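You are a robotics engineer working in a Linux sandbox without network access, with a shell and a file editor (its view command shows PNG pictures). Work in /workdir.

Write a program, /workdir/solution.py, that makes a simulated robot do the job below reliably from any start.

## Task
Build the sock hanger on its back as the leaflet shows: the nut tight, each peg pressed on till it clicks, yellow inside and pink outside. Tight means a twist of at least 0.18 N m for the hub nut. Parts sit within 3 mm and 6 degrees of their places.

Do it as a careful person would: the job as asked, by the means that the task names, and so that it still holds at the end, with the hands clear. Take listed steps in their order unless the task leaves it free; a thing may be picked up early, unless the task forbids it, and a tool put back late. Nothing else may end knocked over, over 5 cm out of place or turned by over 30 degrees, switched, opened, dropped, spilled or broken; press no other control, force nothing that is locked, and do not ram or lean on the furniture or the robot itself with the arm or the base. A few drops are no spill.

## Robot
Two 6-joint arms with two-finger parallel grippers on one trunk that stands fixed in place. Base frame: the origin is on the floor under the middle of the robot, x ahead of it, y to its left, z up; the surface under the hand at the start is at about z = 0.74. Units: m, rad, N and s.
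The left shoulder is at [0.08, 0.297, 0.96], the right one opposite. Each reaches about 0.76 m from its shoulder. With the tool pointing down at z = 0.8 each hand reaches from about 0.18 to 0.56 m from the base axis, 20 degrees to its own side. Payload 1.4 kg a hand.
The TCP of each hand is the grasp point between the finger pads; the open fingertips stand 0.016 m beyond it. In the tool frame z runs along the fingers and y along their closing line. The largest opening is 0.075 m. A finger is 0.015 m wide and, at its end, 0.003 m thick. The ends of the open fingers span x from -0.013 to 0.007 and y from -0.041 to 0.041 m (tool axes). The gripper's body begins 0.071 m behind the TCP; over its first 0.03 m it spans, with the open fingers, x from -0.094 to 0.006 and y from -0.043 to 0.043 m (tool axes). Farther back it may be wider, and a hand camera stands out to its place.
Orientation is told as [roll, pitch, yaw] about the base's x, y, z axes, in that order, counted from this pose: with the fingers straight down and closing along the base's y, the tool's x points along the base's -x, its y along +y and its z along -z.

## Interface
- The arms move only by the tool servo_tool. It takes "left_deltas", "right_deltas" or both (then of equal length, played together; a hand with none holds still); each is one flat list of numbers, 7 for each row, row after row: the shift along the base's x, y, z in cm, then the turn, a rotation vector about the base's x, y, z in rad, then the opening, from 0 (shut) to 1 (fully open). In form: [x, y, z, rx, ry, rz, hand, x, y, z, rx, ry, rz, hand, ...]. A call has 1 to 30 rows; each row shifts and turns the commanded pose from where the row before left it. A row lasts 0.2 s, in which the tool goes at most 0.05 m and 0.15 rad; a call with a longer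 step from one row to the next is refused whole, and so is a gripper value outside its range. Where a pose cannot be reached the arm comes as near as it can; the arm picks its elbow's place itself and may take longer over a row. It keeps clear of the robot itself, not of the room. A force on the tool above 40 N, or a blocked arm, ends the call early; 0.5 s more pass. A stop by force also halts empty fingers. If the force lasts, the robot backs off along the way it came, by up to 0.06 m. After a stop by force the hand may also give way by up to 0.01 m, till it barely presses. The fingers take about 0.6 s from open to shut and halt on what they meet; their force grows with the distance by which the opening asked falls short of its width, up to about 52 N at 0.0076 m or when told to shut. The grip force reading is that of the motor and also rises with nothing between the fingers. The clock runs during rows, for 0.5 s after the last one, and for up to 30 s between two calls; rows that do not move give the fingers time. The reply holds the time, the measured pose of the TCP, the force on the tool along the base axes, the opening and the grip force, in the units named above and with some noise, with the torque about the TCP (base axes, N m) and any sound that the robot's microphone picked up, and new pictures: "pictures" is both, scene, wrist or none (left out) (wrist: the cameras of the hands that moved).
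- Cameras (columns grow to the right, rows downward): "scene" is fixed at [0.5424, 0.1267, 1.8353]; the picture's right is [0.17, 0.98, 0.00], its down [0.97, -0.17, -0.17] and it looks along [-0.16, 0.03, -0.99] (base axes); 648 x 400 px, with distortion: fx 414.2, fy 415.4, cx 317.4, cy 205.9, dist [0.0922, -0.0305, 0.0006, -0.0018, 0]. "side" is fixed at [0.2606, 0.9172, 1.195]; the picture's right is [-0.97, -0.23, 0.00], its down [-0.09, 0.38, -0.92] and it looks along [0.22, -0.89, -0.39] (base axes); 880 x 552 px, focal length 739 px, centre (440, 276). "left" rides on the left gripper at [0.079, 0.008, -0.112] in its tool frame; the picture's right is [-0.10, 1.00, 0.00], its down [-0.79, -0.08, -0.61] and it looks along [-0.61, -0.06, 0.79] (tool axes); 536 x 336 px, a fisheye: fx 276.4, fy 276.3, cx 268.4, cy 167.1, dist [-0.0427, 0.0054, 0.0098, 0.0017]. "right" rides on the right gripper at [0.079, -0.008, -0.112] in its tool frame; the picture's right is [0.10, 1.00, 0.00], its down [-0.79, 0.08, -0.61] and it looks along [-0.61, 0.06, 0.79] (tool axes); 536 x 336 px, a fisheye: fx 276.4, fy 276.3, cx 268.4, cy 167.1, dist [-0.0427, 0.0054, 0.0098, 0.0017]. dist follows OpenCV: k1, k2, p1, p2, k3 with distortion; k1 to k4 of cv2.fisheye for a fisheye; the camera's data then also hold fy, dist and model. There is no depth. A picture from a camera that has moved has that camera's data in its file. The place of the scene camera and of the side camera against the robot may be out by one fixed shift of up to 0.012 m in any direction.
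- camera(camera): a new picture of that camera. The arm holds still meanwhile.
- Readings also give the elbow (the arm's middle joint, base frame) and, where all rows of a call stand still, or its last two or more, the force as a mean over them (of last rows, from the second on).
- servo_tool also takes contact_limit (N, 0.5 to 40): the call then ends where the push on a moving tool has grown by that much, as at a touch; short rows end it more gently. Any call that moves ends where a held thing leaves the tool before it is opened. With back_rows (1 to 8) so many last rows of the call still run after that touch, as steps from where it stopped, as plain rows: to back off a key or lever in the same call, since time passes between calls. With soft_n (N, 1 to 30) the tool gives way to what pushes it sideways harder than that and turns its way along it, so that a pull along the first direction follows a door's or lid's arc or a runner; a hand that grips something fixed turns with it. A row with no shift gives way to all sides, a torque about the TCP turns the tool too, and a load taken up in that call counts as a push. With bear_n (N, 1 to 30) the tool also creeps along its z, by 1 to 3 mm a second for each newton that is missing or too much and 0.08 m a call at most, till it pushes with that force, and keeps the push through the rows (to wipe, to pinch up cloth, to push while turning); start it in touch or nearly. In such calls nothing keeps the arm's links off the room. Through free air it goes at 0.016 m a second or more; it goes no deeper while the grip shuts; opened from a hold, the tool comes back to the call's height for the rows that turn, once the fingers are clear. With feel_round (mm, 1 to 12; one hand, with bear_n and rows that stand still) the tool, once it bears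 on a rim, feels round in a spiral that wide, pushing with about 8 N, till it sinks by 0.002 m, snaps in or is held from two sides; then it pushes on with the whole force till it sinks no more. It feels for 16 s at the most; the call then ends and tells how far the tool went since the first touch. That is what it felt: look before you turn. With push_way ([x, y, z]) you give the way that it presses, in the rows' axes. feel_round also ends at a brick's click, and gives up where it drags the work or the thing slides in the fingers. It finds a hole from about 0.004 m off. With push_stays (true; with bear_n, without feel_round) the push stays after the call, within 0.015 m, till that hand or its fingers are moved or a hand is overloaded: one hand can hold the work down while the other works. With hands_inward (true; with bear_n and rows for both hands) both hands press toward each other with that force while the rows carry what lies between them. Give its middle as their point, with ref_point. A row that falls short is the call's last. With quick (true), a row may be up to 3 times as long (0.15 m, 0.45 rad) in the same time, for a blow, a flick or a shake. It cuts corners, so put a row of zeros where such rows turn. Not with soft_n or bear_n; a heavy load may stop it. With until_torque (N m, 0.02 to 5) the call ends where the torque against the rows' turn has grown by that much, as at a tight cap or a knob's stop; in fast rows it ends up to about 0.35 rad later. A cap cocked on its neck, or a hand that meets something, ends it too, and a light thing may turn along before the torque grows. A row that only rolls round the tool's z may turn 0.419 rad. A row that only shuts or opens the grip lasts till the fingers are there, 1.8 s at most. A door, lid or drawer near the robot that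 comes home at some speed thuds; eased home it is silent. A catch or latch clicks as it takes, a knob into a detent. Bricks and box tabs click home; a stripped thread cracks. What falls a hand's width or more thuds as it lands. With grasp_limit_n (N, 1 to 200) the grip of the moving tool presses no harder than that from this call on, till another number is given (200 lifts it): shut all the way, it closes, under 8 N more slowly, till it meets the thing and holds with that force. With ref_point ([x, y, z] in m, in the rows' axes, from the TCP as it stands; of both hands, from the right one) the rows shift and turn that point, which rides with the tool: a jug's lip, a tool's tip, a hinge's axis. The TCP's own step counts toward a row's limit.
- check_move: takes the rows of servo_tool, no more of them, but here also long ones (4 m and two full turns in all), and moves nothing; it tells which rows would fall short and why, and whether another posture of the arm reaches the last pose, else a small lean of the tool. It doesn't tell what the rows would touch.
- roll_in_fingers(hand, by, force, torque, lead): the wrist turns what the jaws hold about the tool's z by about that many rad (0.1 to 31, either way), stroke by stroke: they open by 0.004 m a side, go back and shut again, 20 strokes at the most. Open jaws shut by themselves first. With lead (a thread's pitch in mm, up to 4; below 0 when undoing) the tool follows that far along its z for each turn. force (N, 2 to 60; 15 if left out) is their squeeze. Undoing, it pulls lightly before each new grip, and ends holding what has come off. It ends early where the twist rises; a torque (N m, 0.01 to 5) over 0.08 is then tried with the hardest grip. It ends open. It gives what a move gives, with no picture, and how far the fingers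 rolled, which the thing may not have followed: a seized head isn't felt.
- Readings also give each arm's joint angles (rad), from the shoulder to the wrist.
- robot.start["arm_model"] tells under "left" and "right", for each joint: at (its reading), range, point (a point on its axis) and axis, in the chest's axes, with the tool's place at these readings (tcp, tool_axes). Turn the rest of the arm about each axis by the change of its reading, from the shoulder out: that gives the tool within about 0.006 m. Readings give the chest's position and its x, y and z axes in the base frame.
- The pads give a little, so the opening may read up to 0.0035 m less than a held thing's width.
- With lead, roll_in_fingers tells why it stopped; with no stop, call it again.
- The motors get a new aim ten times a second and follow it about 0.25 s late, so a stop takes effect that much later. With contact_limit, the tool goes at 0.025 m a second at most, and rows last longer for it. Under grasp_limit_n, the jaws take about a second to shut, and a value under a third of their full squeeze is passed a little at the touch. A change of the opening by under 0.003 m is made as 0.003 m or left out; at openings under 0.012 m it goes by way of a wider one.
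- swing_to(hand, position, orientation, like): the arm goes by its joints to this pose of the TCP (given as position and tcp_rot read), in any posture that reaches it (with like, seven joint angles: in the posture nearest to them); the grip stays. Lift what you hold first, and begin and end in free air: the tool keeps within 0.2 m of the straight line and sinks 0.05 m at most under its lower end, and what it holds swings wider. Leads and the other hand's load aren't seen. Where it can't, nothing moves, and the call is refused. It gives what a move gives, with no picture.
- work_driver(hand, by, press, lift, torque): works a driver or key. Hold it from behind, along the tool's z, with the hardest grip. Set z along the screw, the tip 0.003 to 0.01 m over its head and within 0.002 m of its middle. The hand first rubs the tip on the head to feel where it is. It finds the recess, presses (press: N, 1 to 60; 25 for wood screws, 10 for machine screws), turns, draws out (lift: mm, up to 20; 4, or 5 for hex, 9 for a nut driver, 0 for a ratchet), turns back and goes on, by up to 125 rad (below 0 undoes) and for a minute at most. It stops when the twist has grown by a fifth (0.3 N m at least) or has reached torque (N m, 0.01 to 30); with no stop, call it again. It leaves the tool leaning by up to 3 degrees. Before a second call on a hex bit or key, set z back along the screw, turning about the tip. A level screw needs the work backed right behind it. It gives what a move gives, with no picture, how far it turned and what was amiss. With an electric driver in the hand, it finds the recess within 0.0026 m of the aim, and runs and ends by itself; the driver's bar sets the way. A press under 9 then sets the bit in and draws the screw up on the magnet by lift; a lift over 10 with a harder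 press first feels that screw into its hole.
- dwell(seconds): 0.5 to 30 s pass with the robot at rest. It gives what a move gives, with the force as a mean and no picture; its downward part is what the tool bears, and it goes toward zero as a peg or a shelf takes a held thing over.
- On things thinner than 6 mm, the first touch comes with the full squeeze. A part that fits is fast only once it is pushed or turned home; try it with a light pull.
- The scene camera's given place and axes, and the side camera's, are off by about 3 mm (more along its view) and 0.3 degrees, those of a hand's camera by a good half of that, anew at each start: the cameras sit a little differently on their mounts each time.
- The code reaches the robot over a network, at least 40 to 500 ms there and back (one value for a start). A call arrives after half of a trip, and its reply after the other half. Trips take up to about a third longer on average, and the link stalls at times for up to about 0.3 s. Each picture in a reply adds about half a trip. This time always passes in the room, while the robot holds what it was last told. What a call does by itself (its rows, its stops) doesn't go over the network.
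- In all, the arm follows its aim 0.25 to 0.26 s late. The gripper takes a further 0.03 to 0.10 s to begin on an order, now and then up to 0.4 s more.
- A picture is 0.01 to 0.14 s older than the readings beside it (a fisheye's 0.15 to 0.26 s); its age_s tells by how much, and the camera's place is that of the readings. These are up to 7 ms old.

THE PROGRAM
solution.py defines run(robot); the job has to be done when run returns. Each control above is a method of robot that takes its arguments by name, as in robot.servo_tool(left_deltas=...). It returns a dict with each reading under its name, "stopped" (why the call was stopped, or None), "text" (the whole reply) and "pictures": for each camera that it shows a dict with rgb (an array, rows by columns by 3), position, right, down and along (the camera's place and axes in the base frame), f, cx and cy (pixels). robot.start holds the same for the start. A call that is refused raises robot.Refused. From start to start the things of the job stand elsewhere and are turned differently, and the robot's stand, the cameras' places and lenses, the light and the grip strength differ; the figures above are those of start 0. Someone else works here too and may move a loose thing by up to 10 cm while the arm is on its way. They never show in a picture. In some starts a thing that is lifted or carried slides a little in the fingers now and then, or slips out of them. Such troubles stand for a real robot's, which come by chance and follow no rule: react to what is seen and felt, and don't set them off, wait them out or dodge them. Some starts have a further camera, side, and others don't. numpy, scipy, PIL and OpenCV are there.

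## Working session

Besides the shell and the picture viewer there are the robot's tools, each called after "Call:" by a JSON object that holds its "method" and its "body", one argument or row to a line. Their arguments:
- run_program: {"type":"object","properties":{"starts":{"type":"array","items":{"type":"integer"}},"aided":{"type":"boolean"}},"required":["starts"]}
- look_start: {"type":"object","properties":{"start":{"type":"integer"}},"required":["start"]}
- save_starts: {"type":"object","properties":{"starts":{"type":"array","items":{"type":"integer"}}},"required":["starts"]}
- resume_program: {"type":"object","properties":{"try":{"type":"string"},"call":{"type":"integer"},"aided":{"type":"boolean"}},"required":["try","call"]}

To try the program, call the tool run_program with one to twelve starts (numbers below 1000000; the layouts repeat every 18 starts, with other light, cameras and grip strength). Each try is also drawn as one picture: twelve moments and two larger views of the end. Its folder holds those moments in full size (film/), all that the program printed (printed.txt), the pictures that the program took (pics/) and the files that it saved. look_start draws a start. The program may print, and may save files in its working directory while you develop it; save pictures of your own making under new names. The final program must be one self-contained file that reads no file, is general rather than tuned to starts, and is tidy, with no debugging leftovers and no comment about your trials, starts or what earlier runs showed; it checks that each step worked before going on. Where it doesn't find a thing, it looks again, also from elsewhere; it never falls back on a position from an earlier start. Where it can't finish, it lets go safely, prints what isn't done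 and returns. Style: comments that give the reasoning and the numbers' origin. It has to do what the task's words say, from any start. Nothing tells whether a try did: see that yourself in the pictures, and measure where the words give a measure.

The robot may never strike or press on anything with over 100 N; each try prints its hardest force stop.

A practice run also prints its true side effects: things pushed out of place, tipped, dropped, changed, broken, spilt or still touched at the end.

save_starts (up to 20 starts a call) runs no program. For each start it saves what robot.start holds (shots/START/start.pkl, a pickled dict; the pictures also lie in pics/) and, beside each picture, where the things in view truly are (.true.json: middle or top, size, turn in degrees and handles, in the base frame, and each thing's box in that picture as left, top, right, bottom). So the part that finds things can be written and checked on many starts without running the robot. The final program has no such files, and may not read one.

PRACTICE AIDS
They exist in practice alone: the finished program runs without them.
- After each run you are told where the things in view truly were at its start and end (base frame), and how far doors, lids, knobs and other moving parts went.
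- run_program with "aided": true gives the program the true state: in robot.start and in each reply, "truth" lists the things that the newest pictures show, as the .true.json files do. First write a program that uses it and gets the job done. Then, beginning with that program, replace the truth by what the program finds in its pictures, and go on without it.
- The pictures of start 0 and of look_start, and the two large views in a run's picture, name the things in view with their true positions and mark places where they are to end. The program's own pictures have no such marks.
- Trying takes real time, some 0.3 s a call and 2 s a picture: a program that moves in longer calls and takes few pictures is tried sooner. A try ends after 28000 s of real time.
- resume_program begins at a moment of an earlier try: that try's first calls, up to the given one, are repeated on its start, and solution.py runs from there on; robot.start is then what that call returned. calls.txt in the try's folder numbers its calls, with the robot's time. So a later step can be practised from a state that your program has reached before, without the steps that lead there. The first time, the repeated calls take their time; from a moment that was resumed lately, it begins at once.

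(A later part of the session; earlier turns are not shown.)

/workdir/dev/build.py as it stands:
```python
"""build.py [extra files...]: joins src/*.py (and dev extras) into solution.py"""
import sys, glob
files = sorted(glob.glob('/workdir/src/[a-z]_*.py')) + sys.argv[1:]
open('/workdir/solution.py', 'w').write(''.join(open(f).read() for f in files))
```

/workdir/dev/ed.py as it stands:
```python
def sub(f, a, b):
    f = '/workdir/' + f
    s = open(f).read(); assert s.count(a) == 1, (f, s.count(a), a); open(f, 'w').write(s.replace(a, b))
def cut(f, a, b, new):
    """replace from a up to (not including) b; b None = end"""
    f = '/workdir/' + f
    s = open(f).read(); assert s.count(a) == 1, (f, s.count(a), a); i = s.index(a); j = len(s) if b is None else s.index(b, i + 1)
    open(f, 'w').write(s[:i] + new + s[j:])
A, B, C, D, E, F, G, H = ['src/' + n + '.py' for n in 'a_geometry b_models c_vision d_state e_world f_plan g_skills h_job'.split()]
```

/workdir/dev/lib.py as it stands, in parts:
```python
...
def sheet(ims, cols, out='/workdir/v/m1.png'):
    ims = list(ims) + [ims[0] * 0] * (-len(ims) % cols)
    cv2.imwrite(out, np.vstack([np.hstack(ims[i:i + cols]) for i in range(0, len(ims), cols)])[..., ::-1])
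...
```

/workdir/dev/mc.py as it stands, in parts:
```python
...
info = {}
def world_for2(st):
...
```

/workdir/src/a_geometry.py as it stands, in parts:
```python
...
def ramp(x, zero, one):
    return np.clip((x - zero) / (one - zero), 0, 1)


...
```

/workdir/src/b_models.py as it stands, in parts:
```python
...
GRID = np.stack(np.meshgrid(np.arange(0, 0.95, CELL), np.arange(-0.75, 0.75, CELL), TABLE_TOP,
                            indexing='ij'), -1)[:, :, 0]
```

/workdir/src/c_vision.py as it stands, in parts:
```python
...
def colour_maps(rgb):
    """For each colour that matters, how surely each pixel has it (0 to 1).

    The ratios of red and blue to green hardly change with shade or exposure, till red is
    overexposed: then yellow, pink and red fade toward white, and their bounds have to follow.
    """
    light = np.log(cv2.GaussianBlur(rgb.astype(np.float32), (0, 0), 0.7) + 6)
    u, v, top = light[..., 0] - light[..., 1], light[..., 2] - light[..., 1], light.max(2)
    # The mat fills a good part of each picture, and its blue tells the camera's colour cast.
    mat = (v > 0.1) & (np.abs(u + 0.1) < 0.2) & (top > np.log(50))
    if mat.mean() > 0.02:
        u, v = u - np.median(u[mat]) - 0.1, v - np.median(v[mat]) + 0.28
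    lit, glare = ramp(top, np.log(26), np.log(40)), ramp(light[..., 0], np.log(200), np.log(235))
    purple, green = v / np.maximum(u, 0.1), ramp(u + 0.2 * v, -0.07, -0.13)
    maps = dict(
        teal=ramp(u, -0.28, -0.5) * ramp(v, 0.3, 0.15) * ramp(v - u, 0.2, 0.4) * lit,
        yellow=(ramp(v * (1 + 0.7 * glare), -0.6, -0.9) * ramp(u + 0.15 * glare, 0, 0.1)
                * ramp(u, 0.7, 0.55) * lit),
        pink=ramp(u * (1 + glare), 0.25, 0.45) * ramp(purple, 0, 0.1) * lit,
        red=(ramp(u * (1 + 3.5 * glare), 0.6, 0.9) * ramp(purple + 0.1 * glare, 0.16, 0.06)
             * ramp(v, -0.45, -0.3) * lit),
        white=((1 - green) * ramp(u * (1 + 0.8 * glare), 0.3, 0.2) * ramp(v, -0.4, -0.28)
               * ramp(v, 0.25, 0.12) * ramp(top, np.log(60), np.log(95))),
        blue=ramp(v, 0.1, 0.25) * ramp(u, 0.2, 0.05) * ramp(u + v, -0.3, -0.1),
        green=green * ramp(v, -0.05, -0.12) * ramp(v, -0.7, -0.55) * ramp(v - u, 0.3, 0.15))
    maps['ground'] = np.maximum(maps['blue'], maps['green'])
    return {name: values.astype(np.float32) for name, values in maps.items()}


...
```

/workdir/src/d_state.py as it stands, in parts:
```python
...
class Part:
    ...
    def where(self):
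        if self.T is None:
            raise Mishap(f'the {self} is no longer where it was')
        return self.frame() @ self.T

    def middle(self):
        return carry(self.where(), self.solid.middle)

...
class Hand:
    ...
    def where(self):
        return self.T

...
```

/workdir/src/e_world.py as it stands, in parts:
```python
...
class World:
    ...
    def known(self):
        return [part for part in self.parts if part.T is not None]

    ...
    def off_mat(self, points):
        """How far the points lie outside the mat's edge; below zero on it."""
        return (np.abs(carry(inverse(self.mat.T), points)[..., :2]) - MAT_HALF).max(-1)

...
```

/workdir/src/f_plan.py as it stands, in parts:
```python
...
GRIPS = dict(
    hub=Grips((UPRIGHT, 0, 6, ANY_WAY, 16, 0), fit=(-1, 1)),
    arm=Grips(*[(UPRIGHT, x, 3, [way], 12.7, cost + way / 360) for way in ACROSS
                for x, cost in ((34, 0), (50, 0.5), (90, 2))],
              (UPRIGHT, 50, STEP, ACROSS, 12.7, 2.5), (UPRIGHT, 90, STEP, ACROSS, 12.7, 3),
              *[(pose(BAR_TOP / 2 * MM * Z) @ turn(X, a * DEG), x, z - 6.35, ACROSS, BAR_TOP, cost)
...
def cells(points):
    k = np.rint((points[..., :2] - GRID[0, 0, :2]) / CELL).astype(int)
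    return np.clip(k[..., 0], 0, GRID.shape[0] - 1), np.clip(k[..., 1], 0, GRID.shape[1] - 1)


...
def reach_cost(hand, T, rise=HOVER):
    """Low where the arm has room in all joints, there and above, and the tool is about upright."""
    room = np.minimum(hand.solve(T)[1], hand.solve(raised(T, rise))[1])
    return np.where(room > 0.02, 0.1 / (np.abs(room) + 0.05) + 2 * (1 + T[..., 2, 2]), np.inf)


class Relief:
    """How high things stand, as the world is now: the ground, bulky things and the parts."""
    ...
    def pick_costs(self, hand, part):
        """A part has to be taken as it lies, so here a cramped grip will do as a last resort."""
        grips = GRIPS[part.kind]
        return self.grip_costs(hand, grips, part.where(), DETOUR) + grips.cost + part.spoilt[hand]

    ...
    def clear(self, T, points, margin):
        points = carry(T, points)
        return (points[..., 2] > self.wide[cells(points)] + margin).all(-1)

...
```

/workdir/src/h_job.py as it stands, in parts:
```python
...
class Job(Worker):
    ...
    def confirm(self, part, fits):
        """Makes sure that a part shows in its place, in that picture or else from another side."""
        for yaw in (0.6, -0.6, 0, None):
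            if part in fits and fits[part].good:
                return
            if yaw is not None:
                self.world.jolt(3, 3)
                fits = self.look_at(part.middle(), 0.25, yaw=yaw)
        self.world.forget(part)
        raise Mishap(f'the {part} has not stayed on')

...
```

View /workdir/v/m1.png

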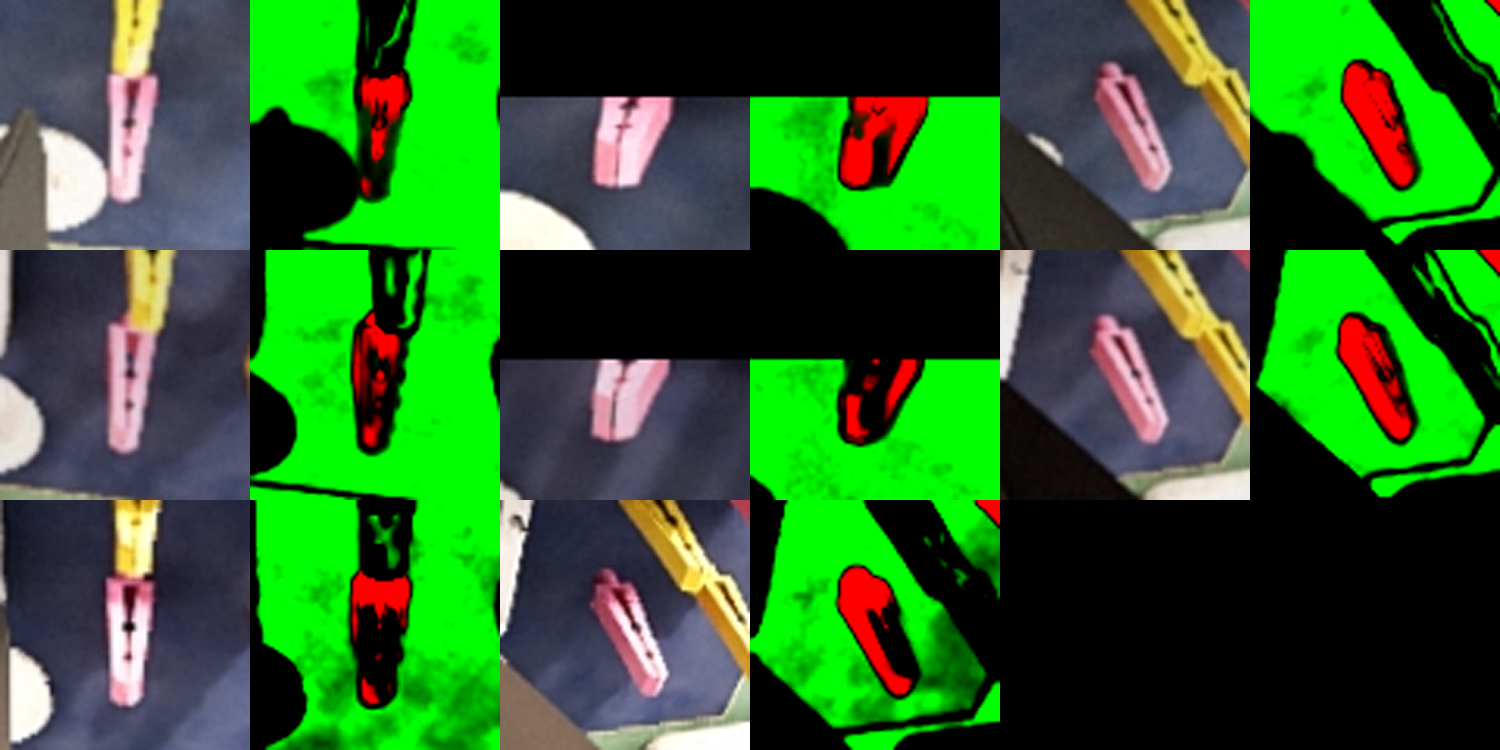

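```bash
cd /workdir/dev; cat /tmp/mc218.txt; cat > z.py <<'EOF'
from ed import *
sub(C, 'ramp(u * (1 + glare), 0.25, 0.45)', 'ramp(u * (1 + glare), 0.12, 0.3)')
sub(C, 'blue=ramp(v, 0.1, 0.25) * ramp(u, 0.2, 0.05)', 'blue=ramp(v, 0.09, 0.22) * ramp(u, 0.17, 0.03)')
EOF
python z.py; (python t_sup.py 034_start126 032_start131 031_start122 031_start114 030_start17 031_start117 032_start128 032_start129 032_start136 > /tmp/s3.txt &); timeout 570 python t_resurvey.py 031_start117 032_start136 032_start129 032_start126 031_start122 031_start114 032_start128 032_start139 032_start135 031_start121; cat /tmp/s3.txt
```

```text
031_start117 16 [] []
032_start136 16 [] ['red nut 2 tilt 41']
032_start129 15 [('peg', 'pink')] []
032_start126 17 [] []
031_start122 16 [] []
031_start114 16 [] []
032_start128 15 [('nut', 'red')] []
032_start139 15 [('peg', 'yellow')] ['white arm 9 tilt 90']
032_start135 17 [] []
031_start121 16 [] []
034_start126 {'teal': ([0.63, 0.65], [0.51, 0.53]), 'white': ([0.76, 0.83], [0.62, 0.67]), 'pink': ([0.68, 0.78], [0.38, 0.61]), 'yellow': ([0.84, 0.82], [0.72, 0.7]), 'red': ([0.83, 0.81], [0.74, 0.73])}
032_start131 {'white': ([0.8, 0.8], [0.65, 0.64]), 'teal': ([0.56, 0.58], [0.41, 0.41]), 'pink': ([0.83, 0.78], [0.72, 0.65]), 'yellow': ([0.8, 0.79], [0.66, 0.65]), 'red': ([0.77, 0.76], [0.7, 0.7])}
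031_start122 {'teal': ([0.69, 0.64], [0.53, 0.51]), 'white': ([0.82, 0.77], [0.68, 0.64]), 'pink': ([0.82, 0.79], [0.71, 0.7]), 'yellow': ([0.79, 0.83], [0.66, 0.72]), 'red': ([0.64, 0.74], [0.54, 0.66])}
031_start114 {'white': ([0.78, 0.75], [0.59, 0.52]), 'teal': ([0.6, 0.6], [0.39, 0.42]), 'yellow': ([0.77, 0.76], [0.62, 0.61]), 'pink': ([0.7, 0.72], [0.48, 0.52]), 'red': ([0.74, 0.71], [0.66, 0.61])}
030_start17 {'white': ([0.87, 0.82], [0.72, 0.7]), 'teal': ([0.72, 0.69], [0.58, 0.56]), 'yellow': ([0.75, 0.78], [0.49, 0.57]), 'pink': ([0.87, 0.83], [0.79, 0.78]), 'red': ([0.75, 0.84], [0.63, 0.81])}
031_start117 {'white': ([0.8, 0.83], [0.59, 0.67]), 'teal': ([0.64, 0.66], [0.5, 0.55]), 'red': ([0.85, 0.83], [0.8, 0.77]), 'yellow': ([0.86, 0.85], [0.77, 0.73]), 'pink': ([0.76, 0.8], [0.64, 0.7])}
032_start128 {'white': ([0.82, 0.79], [0.58, 0.58]), 'teal': ([0.63, 0.61], [0.49, 0.47]), 'pink': ([0.85, 0.8], [0.76, 0.69]), 'yellow': ([0.82, 0.84], [0.74, 0.74]), 'red': ([0.7, 0.74], [0.44, 0.47])}
032_start129 {'teal': ([0.79, 0.75], [0.69, 0.65]), 'white': ([0.88, 0.86], [0.81, 0.72]), 'red': ([0.88, 0.82], [0.88, 0.82]), 'yellow': ([0.71, 0.74], [0.54, 0.57]), 'pink': ([0.83, 0.73], [0.78, 0.72])}
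032_start136 {'teal': ([0.62, 0.62], [0.44, 0.45]), 'white': ([0.79, 0.79], [0.63, 0.63]), 'yellow': ([0.84, 0.83], [0.75, 0.74]), 'pink': ([0.79, 0.79], [0.66, 0.63]), 'red': ([0.82, 0.81], [0.74, 0.73])}
```

```bash
cd /workdir/dev; cat /tmp/mc218.txt; cat > z.py <<'EOF'
from ed import *
sub(C, 'pink=ramp(u * (1 + glare), 0.12, 0.3)', 'pink=ramp(u * (1 + sheen), 0.25, 0.45)')
sub(C, "    purple, green =", "    sheen = ramp(top, np.log(140), np.log(200))\n    purple, green =")
EOF
python z.py; sed -n 1,32p ../src/c_vision.py; (python t_sup.py 034_start126 032_start131 031_start114  032_start128 032_start129 032_start136 > /tmp/s3.txt &); timeout 570 python t_resurvey.py 031_start117 032_start136 032_start129 032_start126 031_start122 031_start114; sleep 20; cut -c1-400 /tmp/s3.txt | grep -o "^[0-9a-z_]*\|'pink': ([^)]*)" | paste - -
```

```text
red nut [541. 359. 747.] yaw -1 tilt 0 -> [567. 399. 747.] yaw -9 tilt 0
  take teal hub right cost 0.6 at [504. -20. 747.] yaw -105 tilt 0 lean 26 w 16 to [405.  12. 747.] yaw -90 tilt 0
  take white arm left cost 0.8 at [318. 167. 747.] yaw 0 tilt 0 lean 9 w 13 to [425.  31. 747.] yaw 45 tilt 0
  take white arm right cost 0.8 at [ 290. -147.  747.] yaw -22 tilt 0 lean 0 w 13 to [387.  31. 747.] yaw 135 tilt 0
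  take white arm right cost 0.9 at [ 318. -233.  747.] yaw 0 tilt 0 lean 9 w 13 to [425.  -7. 747.] yaw -45 tilt 0
  take white arm left cost 1.5 at [299. 221. 747.] yaw 6 tilt 0 lean 0 w 13 to [387.  -7. 747.] yaw -135 tilt 0
  take teal hook right cost 3.9 at [ 627. -266.  737.] yaw -171 tilt 10 lean 34 w 13 to [ 524. -236.  747.] yaw 139 tilt 0
  take teal hook right cost 1.6 at [ 524. -236.  747.] yaw 139 tilt 0 lean 17 w 13 to [406. -15. 747.] yaw -90 tilt 0
  take white disc left cost 2.2 at [594. 266. 745.] yaw 0 tilt 4 lean 34 w 29 to [519. 254. 747.] yaw 73 tilt 0
  take white disc left cost 1.0 at [520. 254. 747.] yaw 73 tilt 0 lean 9 w 29 to [406.  12. 764.] yaw 10 tilt 0
Trying again, since the red nut is out of reach.
Trying again, since the red nut is out of reach.
Trying again, since the red nut is out of reach.
Trying again, since the red nut is out of reach.
Trying again, since the red nut is out of reach.
Trying again, since the red nut is out of reach.
Trying again, since the red nut is out of reach.
Trying again, since the red nut is out of reach.
Trying again, since the red nut is out of reach.
Trying again, since the red nut is out of reach.
2 mat x 0.42 ['put on the nut', 'tighten the nut', 'press on the yellow pegs', 'press on the pink pegs', 'look the hanger over'] sim 277 calls 141 cpu 226 {'look': 49, 'take': 9, 'mount': 6, 'aside hook+': 1, 'aside disc


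# ------------------------------------------------------------------------------------ vision

def colour_maps(rgb):
    """For each colour that matters, how surely each pixel has it (0 to 1).

    The ratios of red and blue to green hardly change with shade or exposure, till red is
    overexposed: then yellow, pink and red fade toward white, and their bounds have to follow.
    """
    light = np.log(cv2.GaussianBlur(rgb.astype(np.float32), (0, 0), 0.7) + 6)
    u, v, top = light[..., 0] - light[..., 1], light[..., 2] - light[..., 1], light.max(2)
    # The mat fills a good part of each picture, and its blue tells the camera's colour cast.
    mat = (v > 0.1) & (np.abs(u + 0.1) < 0.2) & (top > np.log(50))
    if mat.mean() > 0.02:
        u, v = u - np.median(u[mat]) - 0.1, v - np.median(v[mat]) + 0.28
    lit, glare = ramp(top, np.log(26), np.log(40)), ramp(light[..., 0], np.log(200), np.log(235))
    sheen = ramp(top, np.log(140), np.log(200))
    purple, green = v / np.maximum(u, 0.1), ramp(u + 0.2 * v, -0.07, -0.13)
    maps = dict(
        teal=ramp(u, -0.28, -0.5) * ramp(v, 0.3, 0.15) * ramp(v - u, 0.2, 0.4) * lit,
        yellow=(ramp(v * (1 + 0.7 * glare), -0.6, -0.9) * ramp(u + 0.15 * glare, 0, 0.1)
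                * ramp(u, 0.7, 0.55) * lit),
        pink=ramp(u * (1 + sheen), 0.25, 0.45) * ramp(purple, 0, 0.1) * lit,
        red=(ramp(u * (1 + 3.5 * glare), 0.6, 0.9) * ramp(purple + 0.1 * glare, 0.16, 0.06)
             * ramp(v, -0.45, -0.3) * lit),
        white=((1 - green) * ramp(u * (1 + 0.8 * glare), 0.3, 0.2) * ramp(v, -0.4, -0.28)
               * ramp(v, 0.25, 0.12) * ramp(top, np.log(60), np.log(95))),
        blue=ramp(v, 0.09, 0.22) * ramp(u, 0.17, 0.03) * ramp(u + v, -0.3, -0.1),
        green=green * ramp(v, -0.05, -0.12) * ramp(v, -0.7, -0.55) * ramp(v - u, 0.3, 0.15))
    maps['ground'] = np.maximum(maps['blue'], maps['green'])
    return {name: values.astype(np.float32) for name, values in maps.items()}
031_start117 16 [] []
032_start136 16 [] ['red nut 1 tilt 41']
032_start129 15 [('peg', 'pink')] []
032_start126 17 [] []
031_start122 16 [] []
031_start114 16 [] []
034_start126	'pink': ([0.68, 0.81], [0.38, 0.71])
032_start131	'pink': ([0.83, 0.84], [0.72, 0.76])
031_start114	'pink': ([0.7, 0.75], [0.48, 0.53])
032_start128	'pink': ([0.85, 0.85], [0.76, 0.76])
032_start129	'pink': ([0.83, 0.77], [0.78, 0.75])
032_start136	'pink': ([0.79, 0.81], [0.66, 0.67])
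```

```bash
cd /workdir/dev; cat relief_show.py; cat > z.py <<'EOF'
from mc import *
import relief_show
ims = []
for seed in (218, 276, 366):
    info.clear(); info['seed'] = seed; w = world_for2(seed % 18); nut = [p for p in w.known() if p.kind == 'nut'][0]
    r = Relief(w, nut); h = w.hands[0]; G = GRIPS['nut']
    print(seed, 'reach', np.isfinite(reach_cost(h, nut.where() @ G.T)).sum(), 'pick', r.pick_costs(h, nut).min(), np.isfinite(r.pick_costs(h, nut)).sum())
    im = np.dstack([np.clip((r.things - 0.74) * 1500, 0, 255), w.bare * 90, (w.off_mat(GRID) < 0) * 120]).astype(np.uint8)
    cv2.circle(im, tuple(int(c) for c in cells(nut.middle())[::-1]), 6, (255, 255, 255), -1); ims.append(im[::-1, ::-1].copy())
sheet(ims, 2)
EOF
python z.py
```

```text
from fake import *
def show(w, name, part=None, Ts=()):
    r = Relief(w, part)
    im = cv2.applyColorMap(np.uint8(np.clip((np.maximum(r.things, r.ground) - 0.735) / 0.15, 0, 1) * 255), cv2.COLORMAP_JET)
    im[~w.bare] = im[~w.bare] * 0.7
    if part:
        im[cells(carry(part.where(), SKINS[part.kind]))] = 255
    for T in Ts:
        P = carry(T, gripper_points(0.0267)); i, j = cells(P); bad = P[:, 2] < r.zones[0][i, j] - MM
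        im[i[bad], j[bad]] = (255, 0, 255)
    im = im[50:420, 100:650][::-1, ::-1]
    cv2.imwrite(name, cv2.resize(im, None, fx=2, fy=2, interpolation=cv2.INTER_NEAREST))
if __name__ == '__main__':
  for run, snap, kind, out in (('032_start126', 132, 'hook', 1), ('032_start129', 149, 'arm', 2)):
    job = restore(None, f'/workdir/runs/{run}/snap/{snap}.pkl')
    w = job.world
    part = [p for p in w.known() if p.kind == kind and p.carrier is None][0]
    r = Relief(w, part); g = GRIPS[kind]; print(part, pp(part.where()))
    Ts = []
    for h in w.hands:
        c = r.pick_costs(h, part); rc = reach_cost(h, part.where() @ g.T)
        print(h.name, 'reachable', np.isfinite(rc).sum(), 'free', np.isfinite(c).sum())
        for k in np.argsort(np.minimum(c, 50) + rc)[:8]:
            if np.isfinite(rc[k]):
                print('  ', k, round(c[k], 2), round(rc[k], 2), pp(part.where() @ g.T[k]), 'unfit', g.unfit[k]); Ts.append(part.where() @ g.T[k])
    print('spots', len(r.free_spots(kind, job.kept_free(), 70)))
    show(w, f'/workdir/v/m{out}.png', part, Ts[:3])
218 reach 72 pick inf 0
276 reach 43 pick inf 0
366 reach 50 pick inf 0
```

View /workdir/v/m1.png

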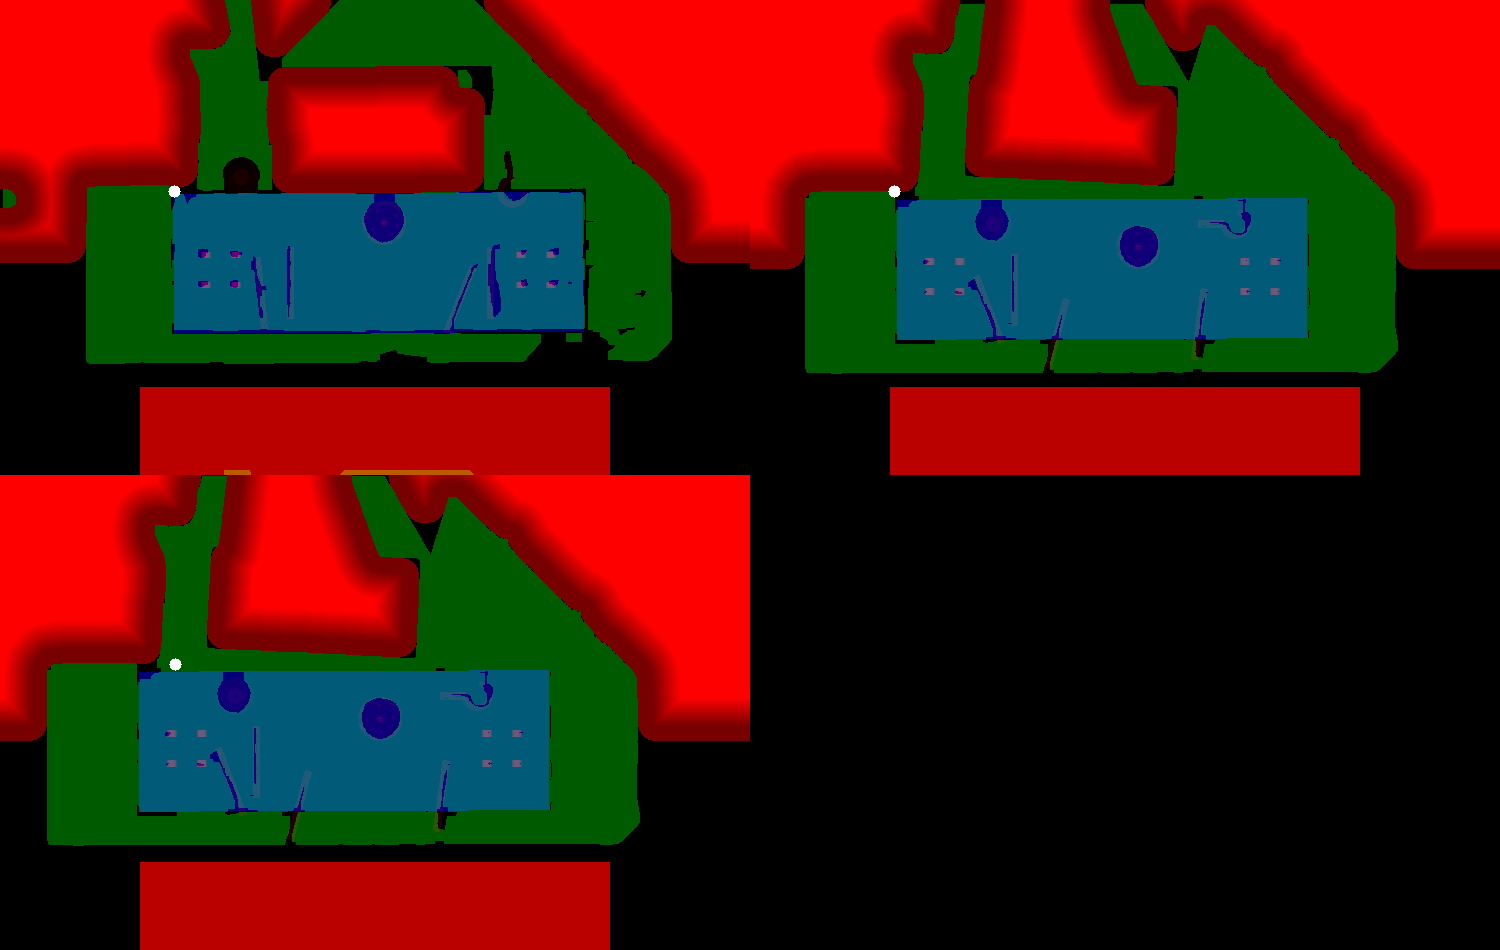

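```bash
cd /workdir/dev; cat > z.py <<'EOF'
from ed import *
sub(H, '''            if part in fits and fits[part].good:
                return
''', '''            fit = fits.get(part)
            if fit and (fit.fair if part.kind == 'peg' else fit.good):  # a peg was heard to click
                return
''')
sub(C, '''    The ratios of red and blue to green hardly change with shade or exposure, till red is
    overexposed: then yellow, pink and red fade toward white, and their bounds have to follow.
''', '''    The ratios of red and blue to green hardly change with shade or exposure. Only under sheen or
    glare do yellow, pink and red fade toward white, and their bounds have to follow.
''')
EOF
python z.py; awk 'length > 100' ../src/*.py; python build.py rec.py main3.py; df -h /workdir | tail -1
```

```text
/dev/vda        252G   11G   71G  13% /
```

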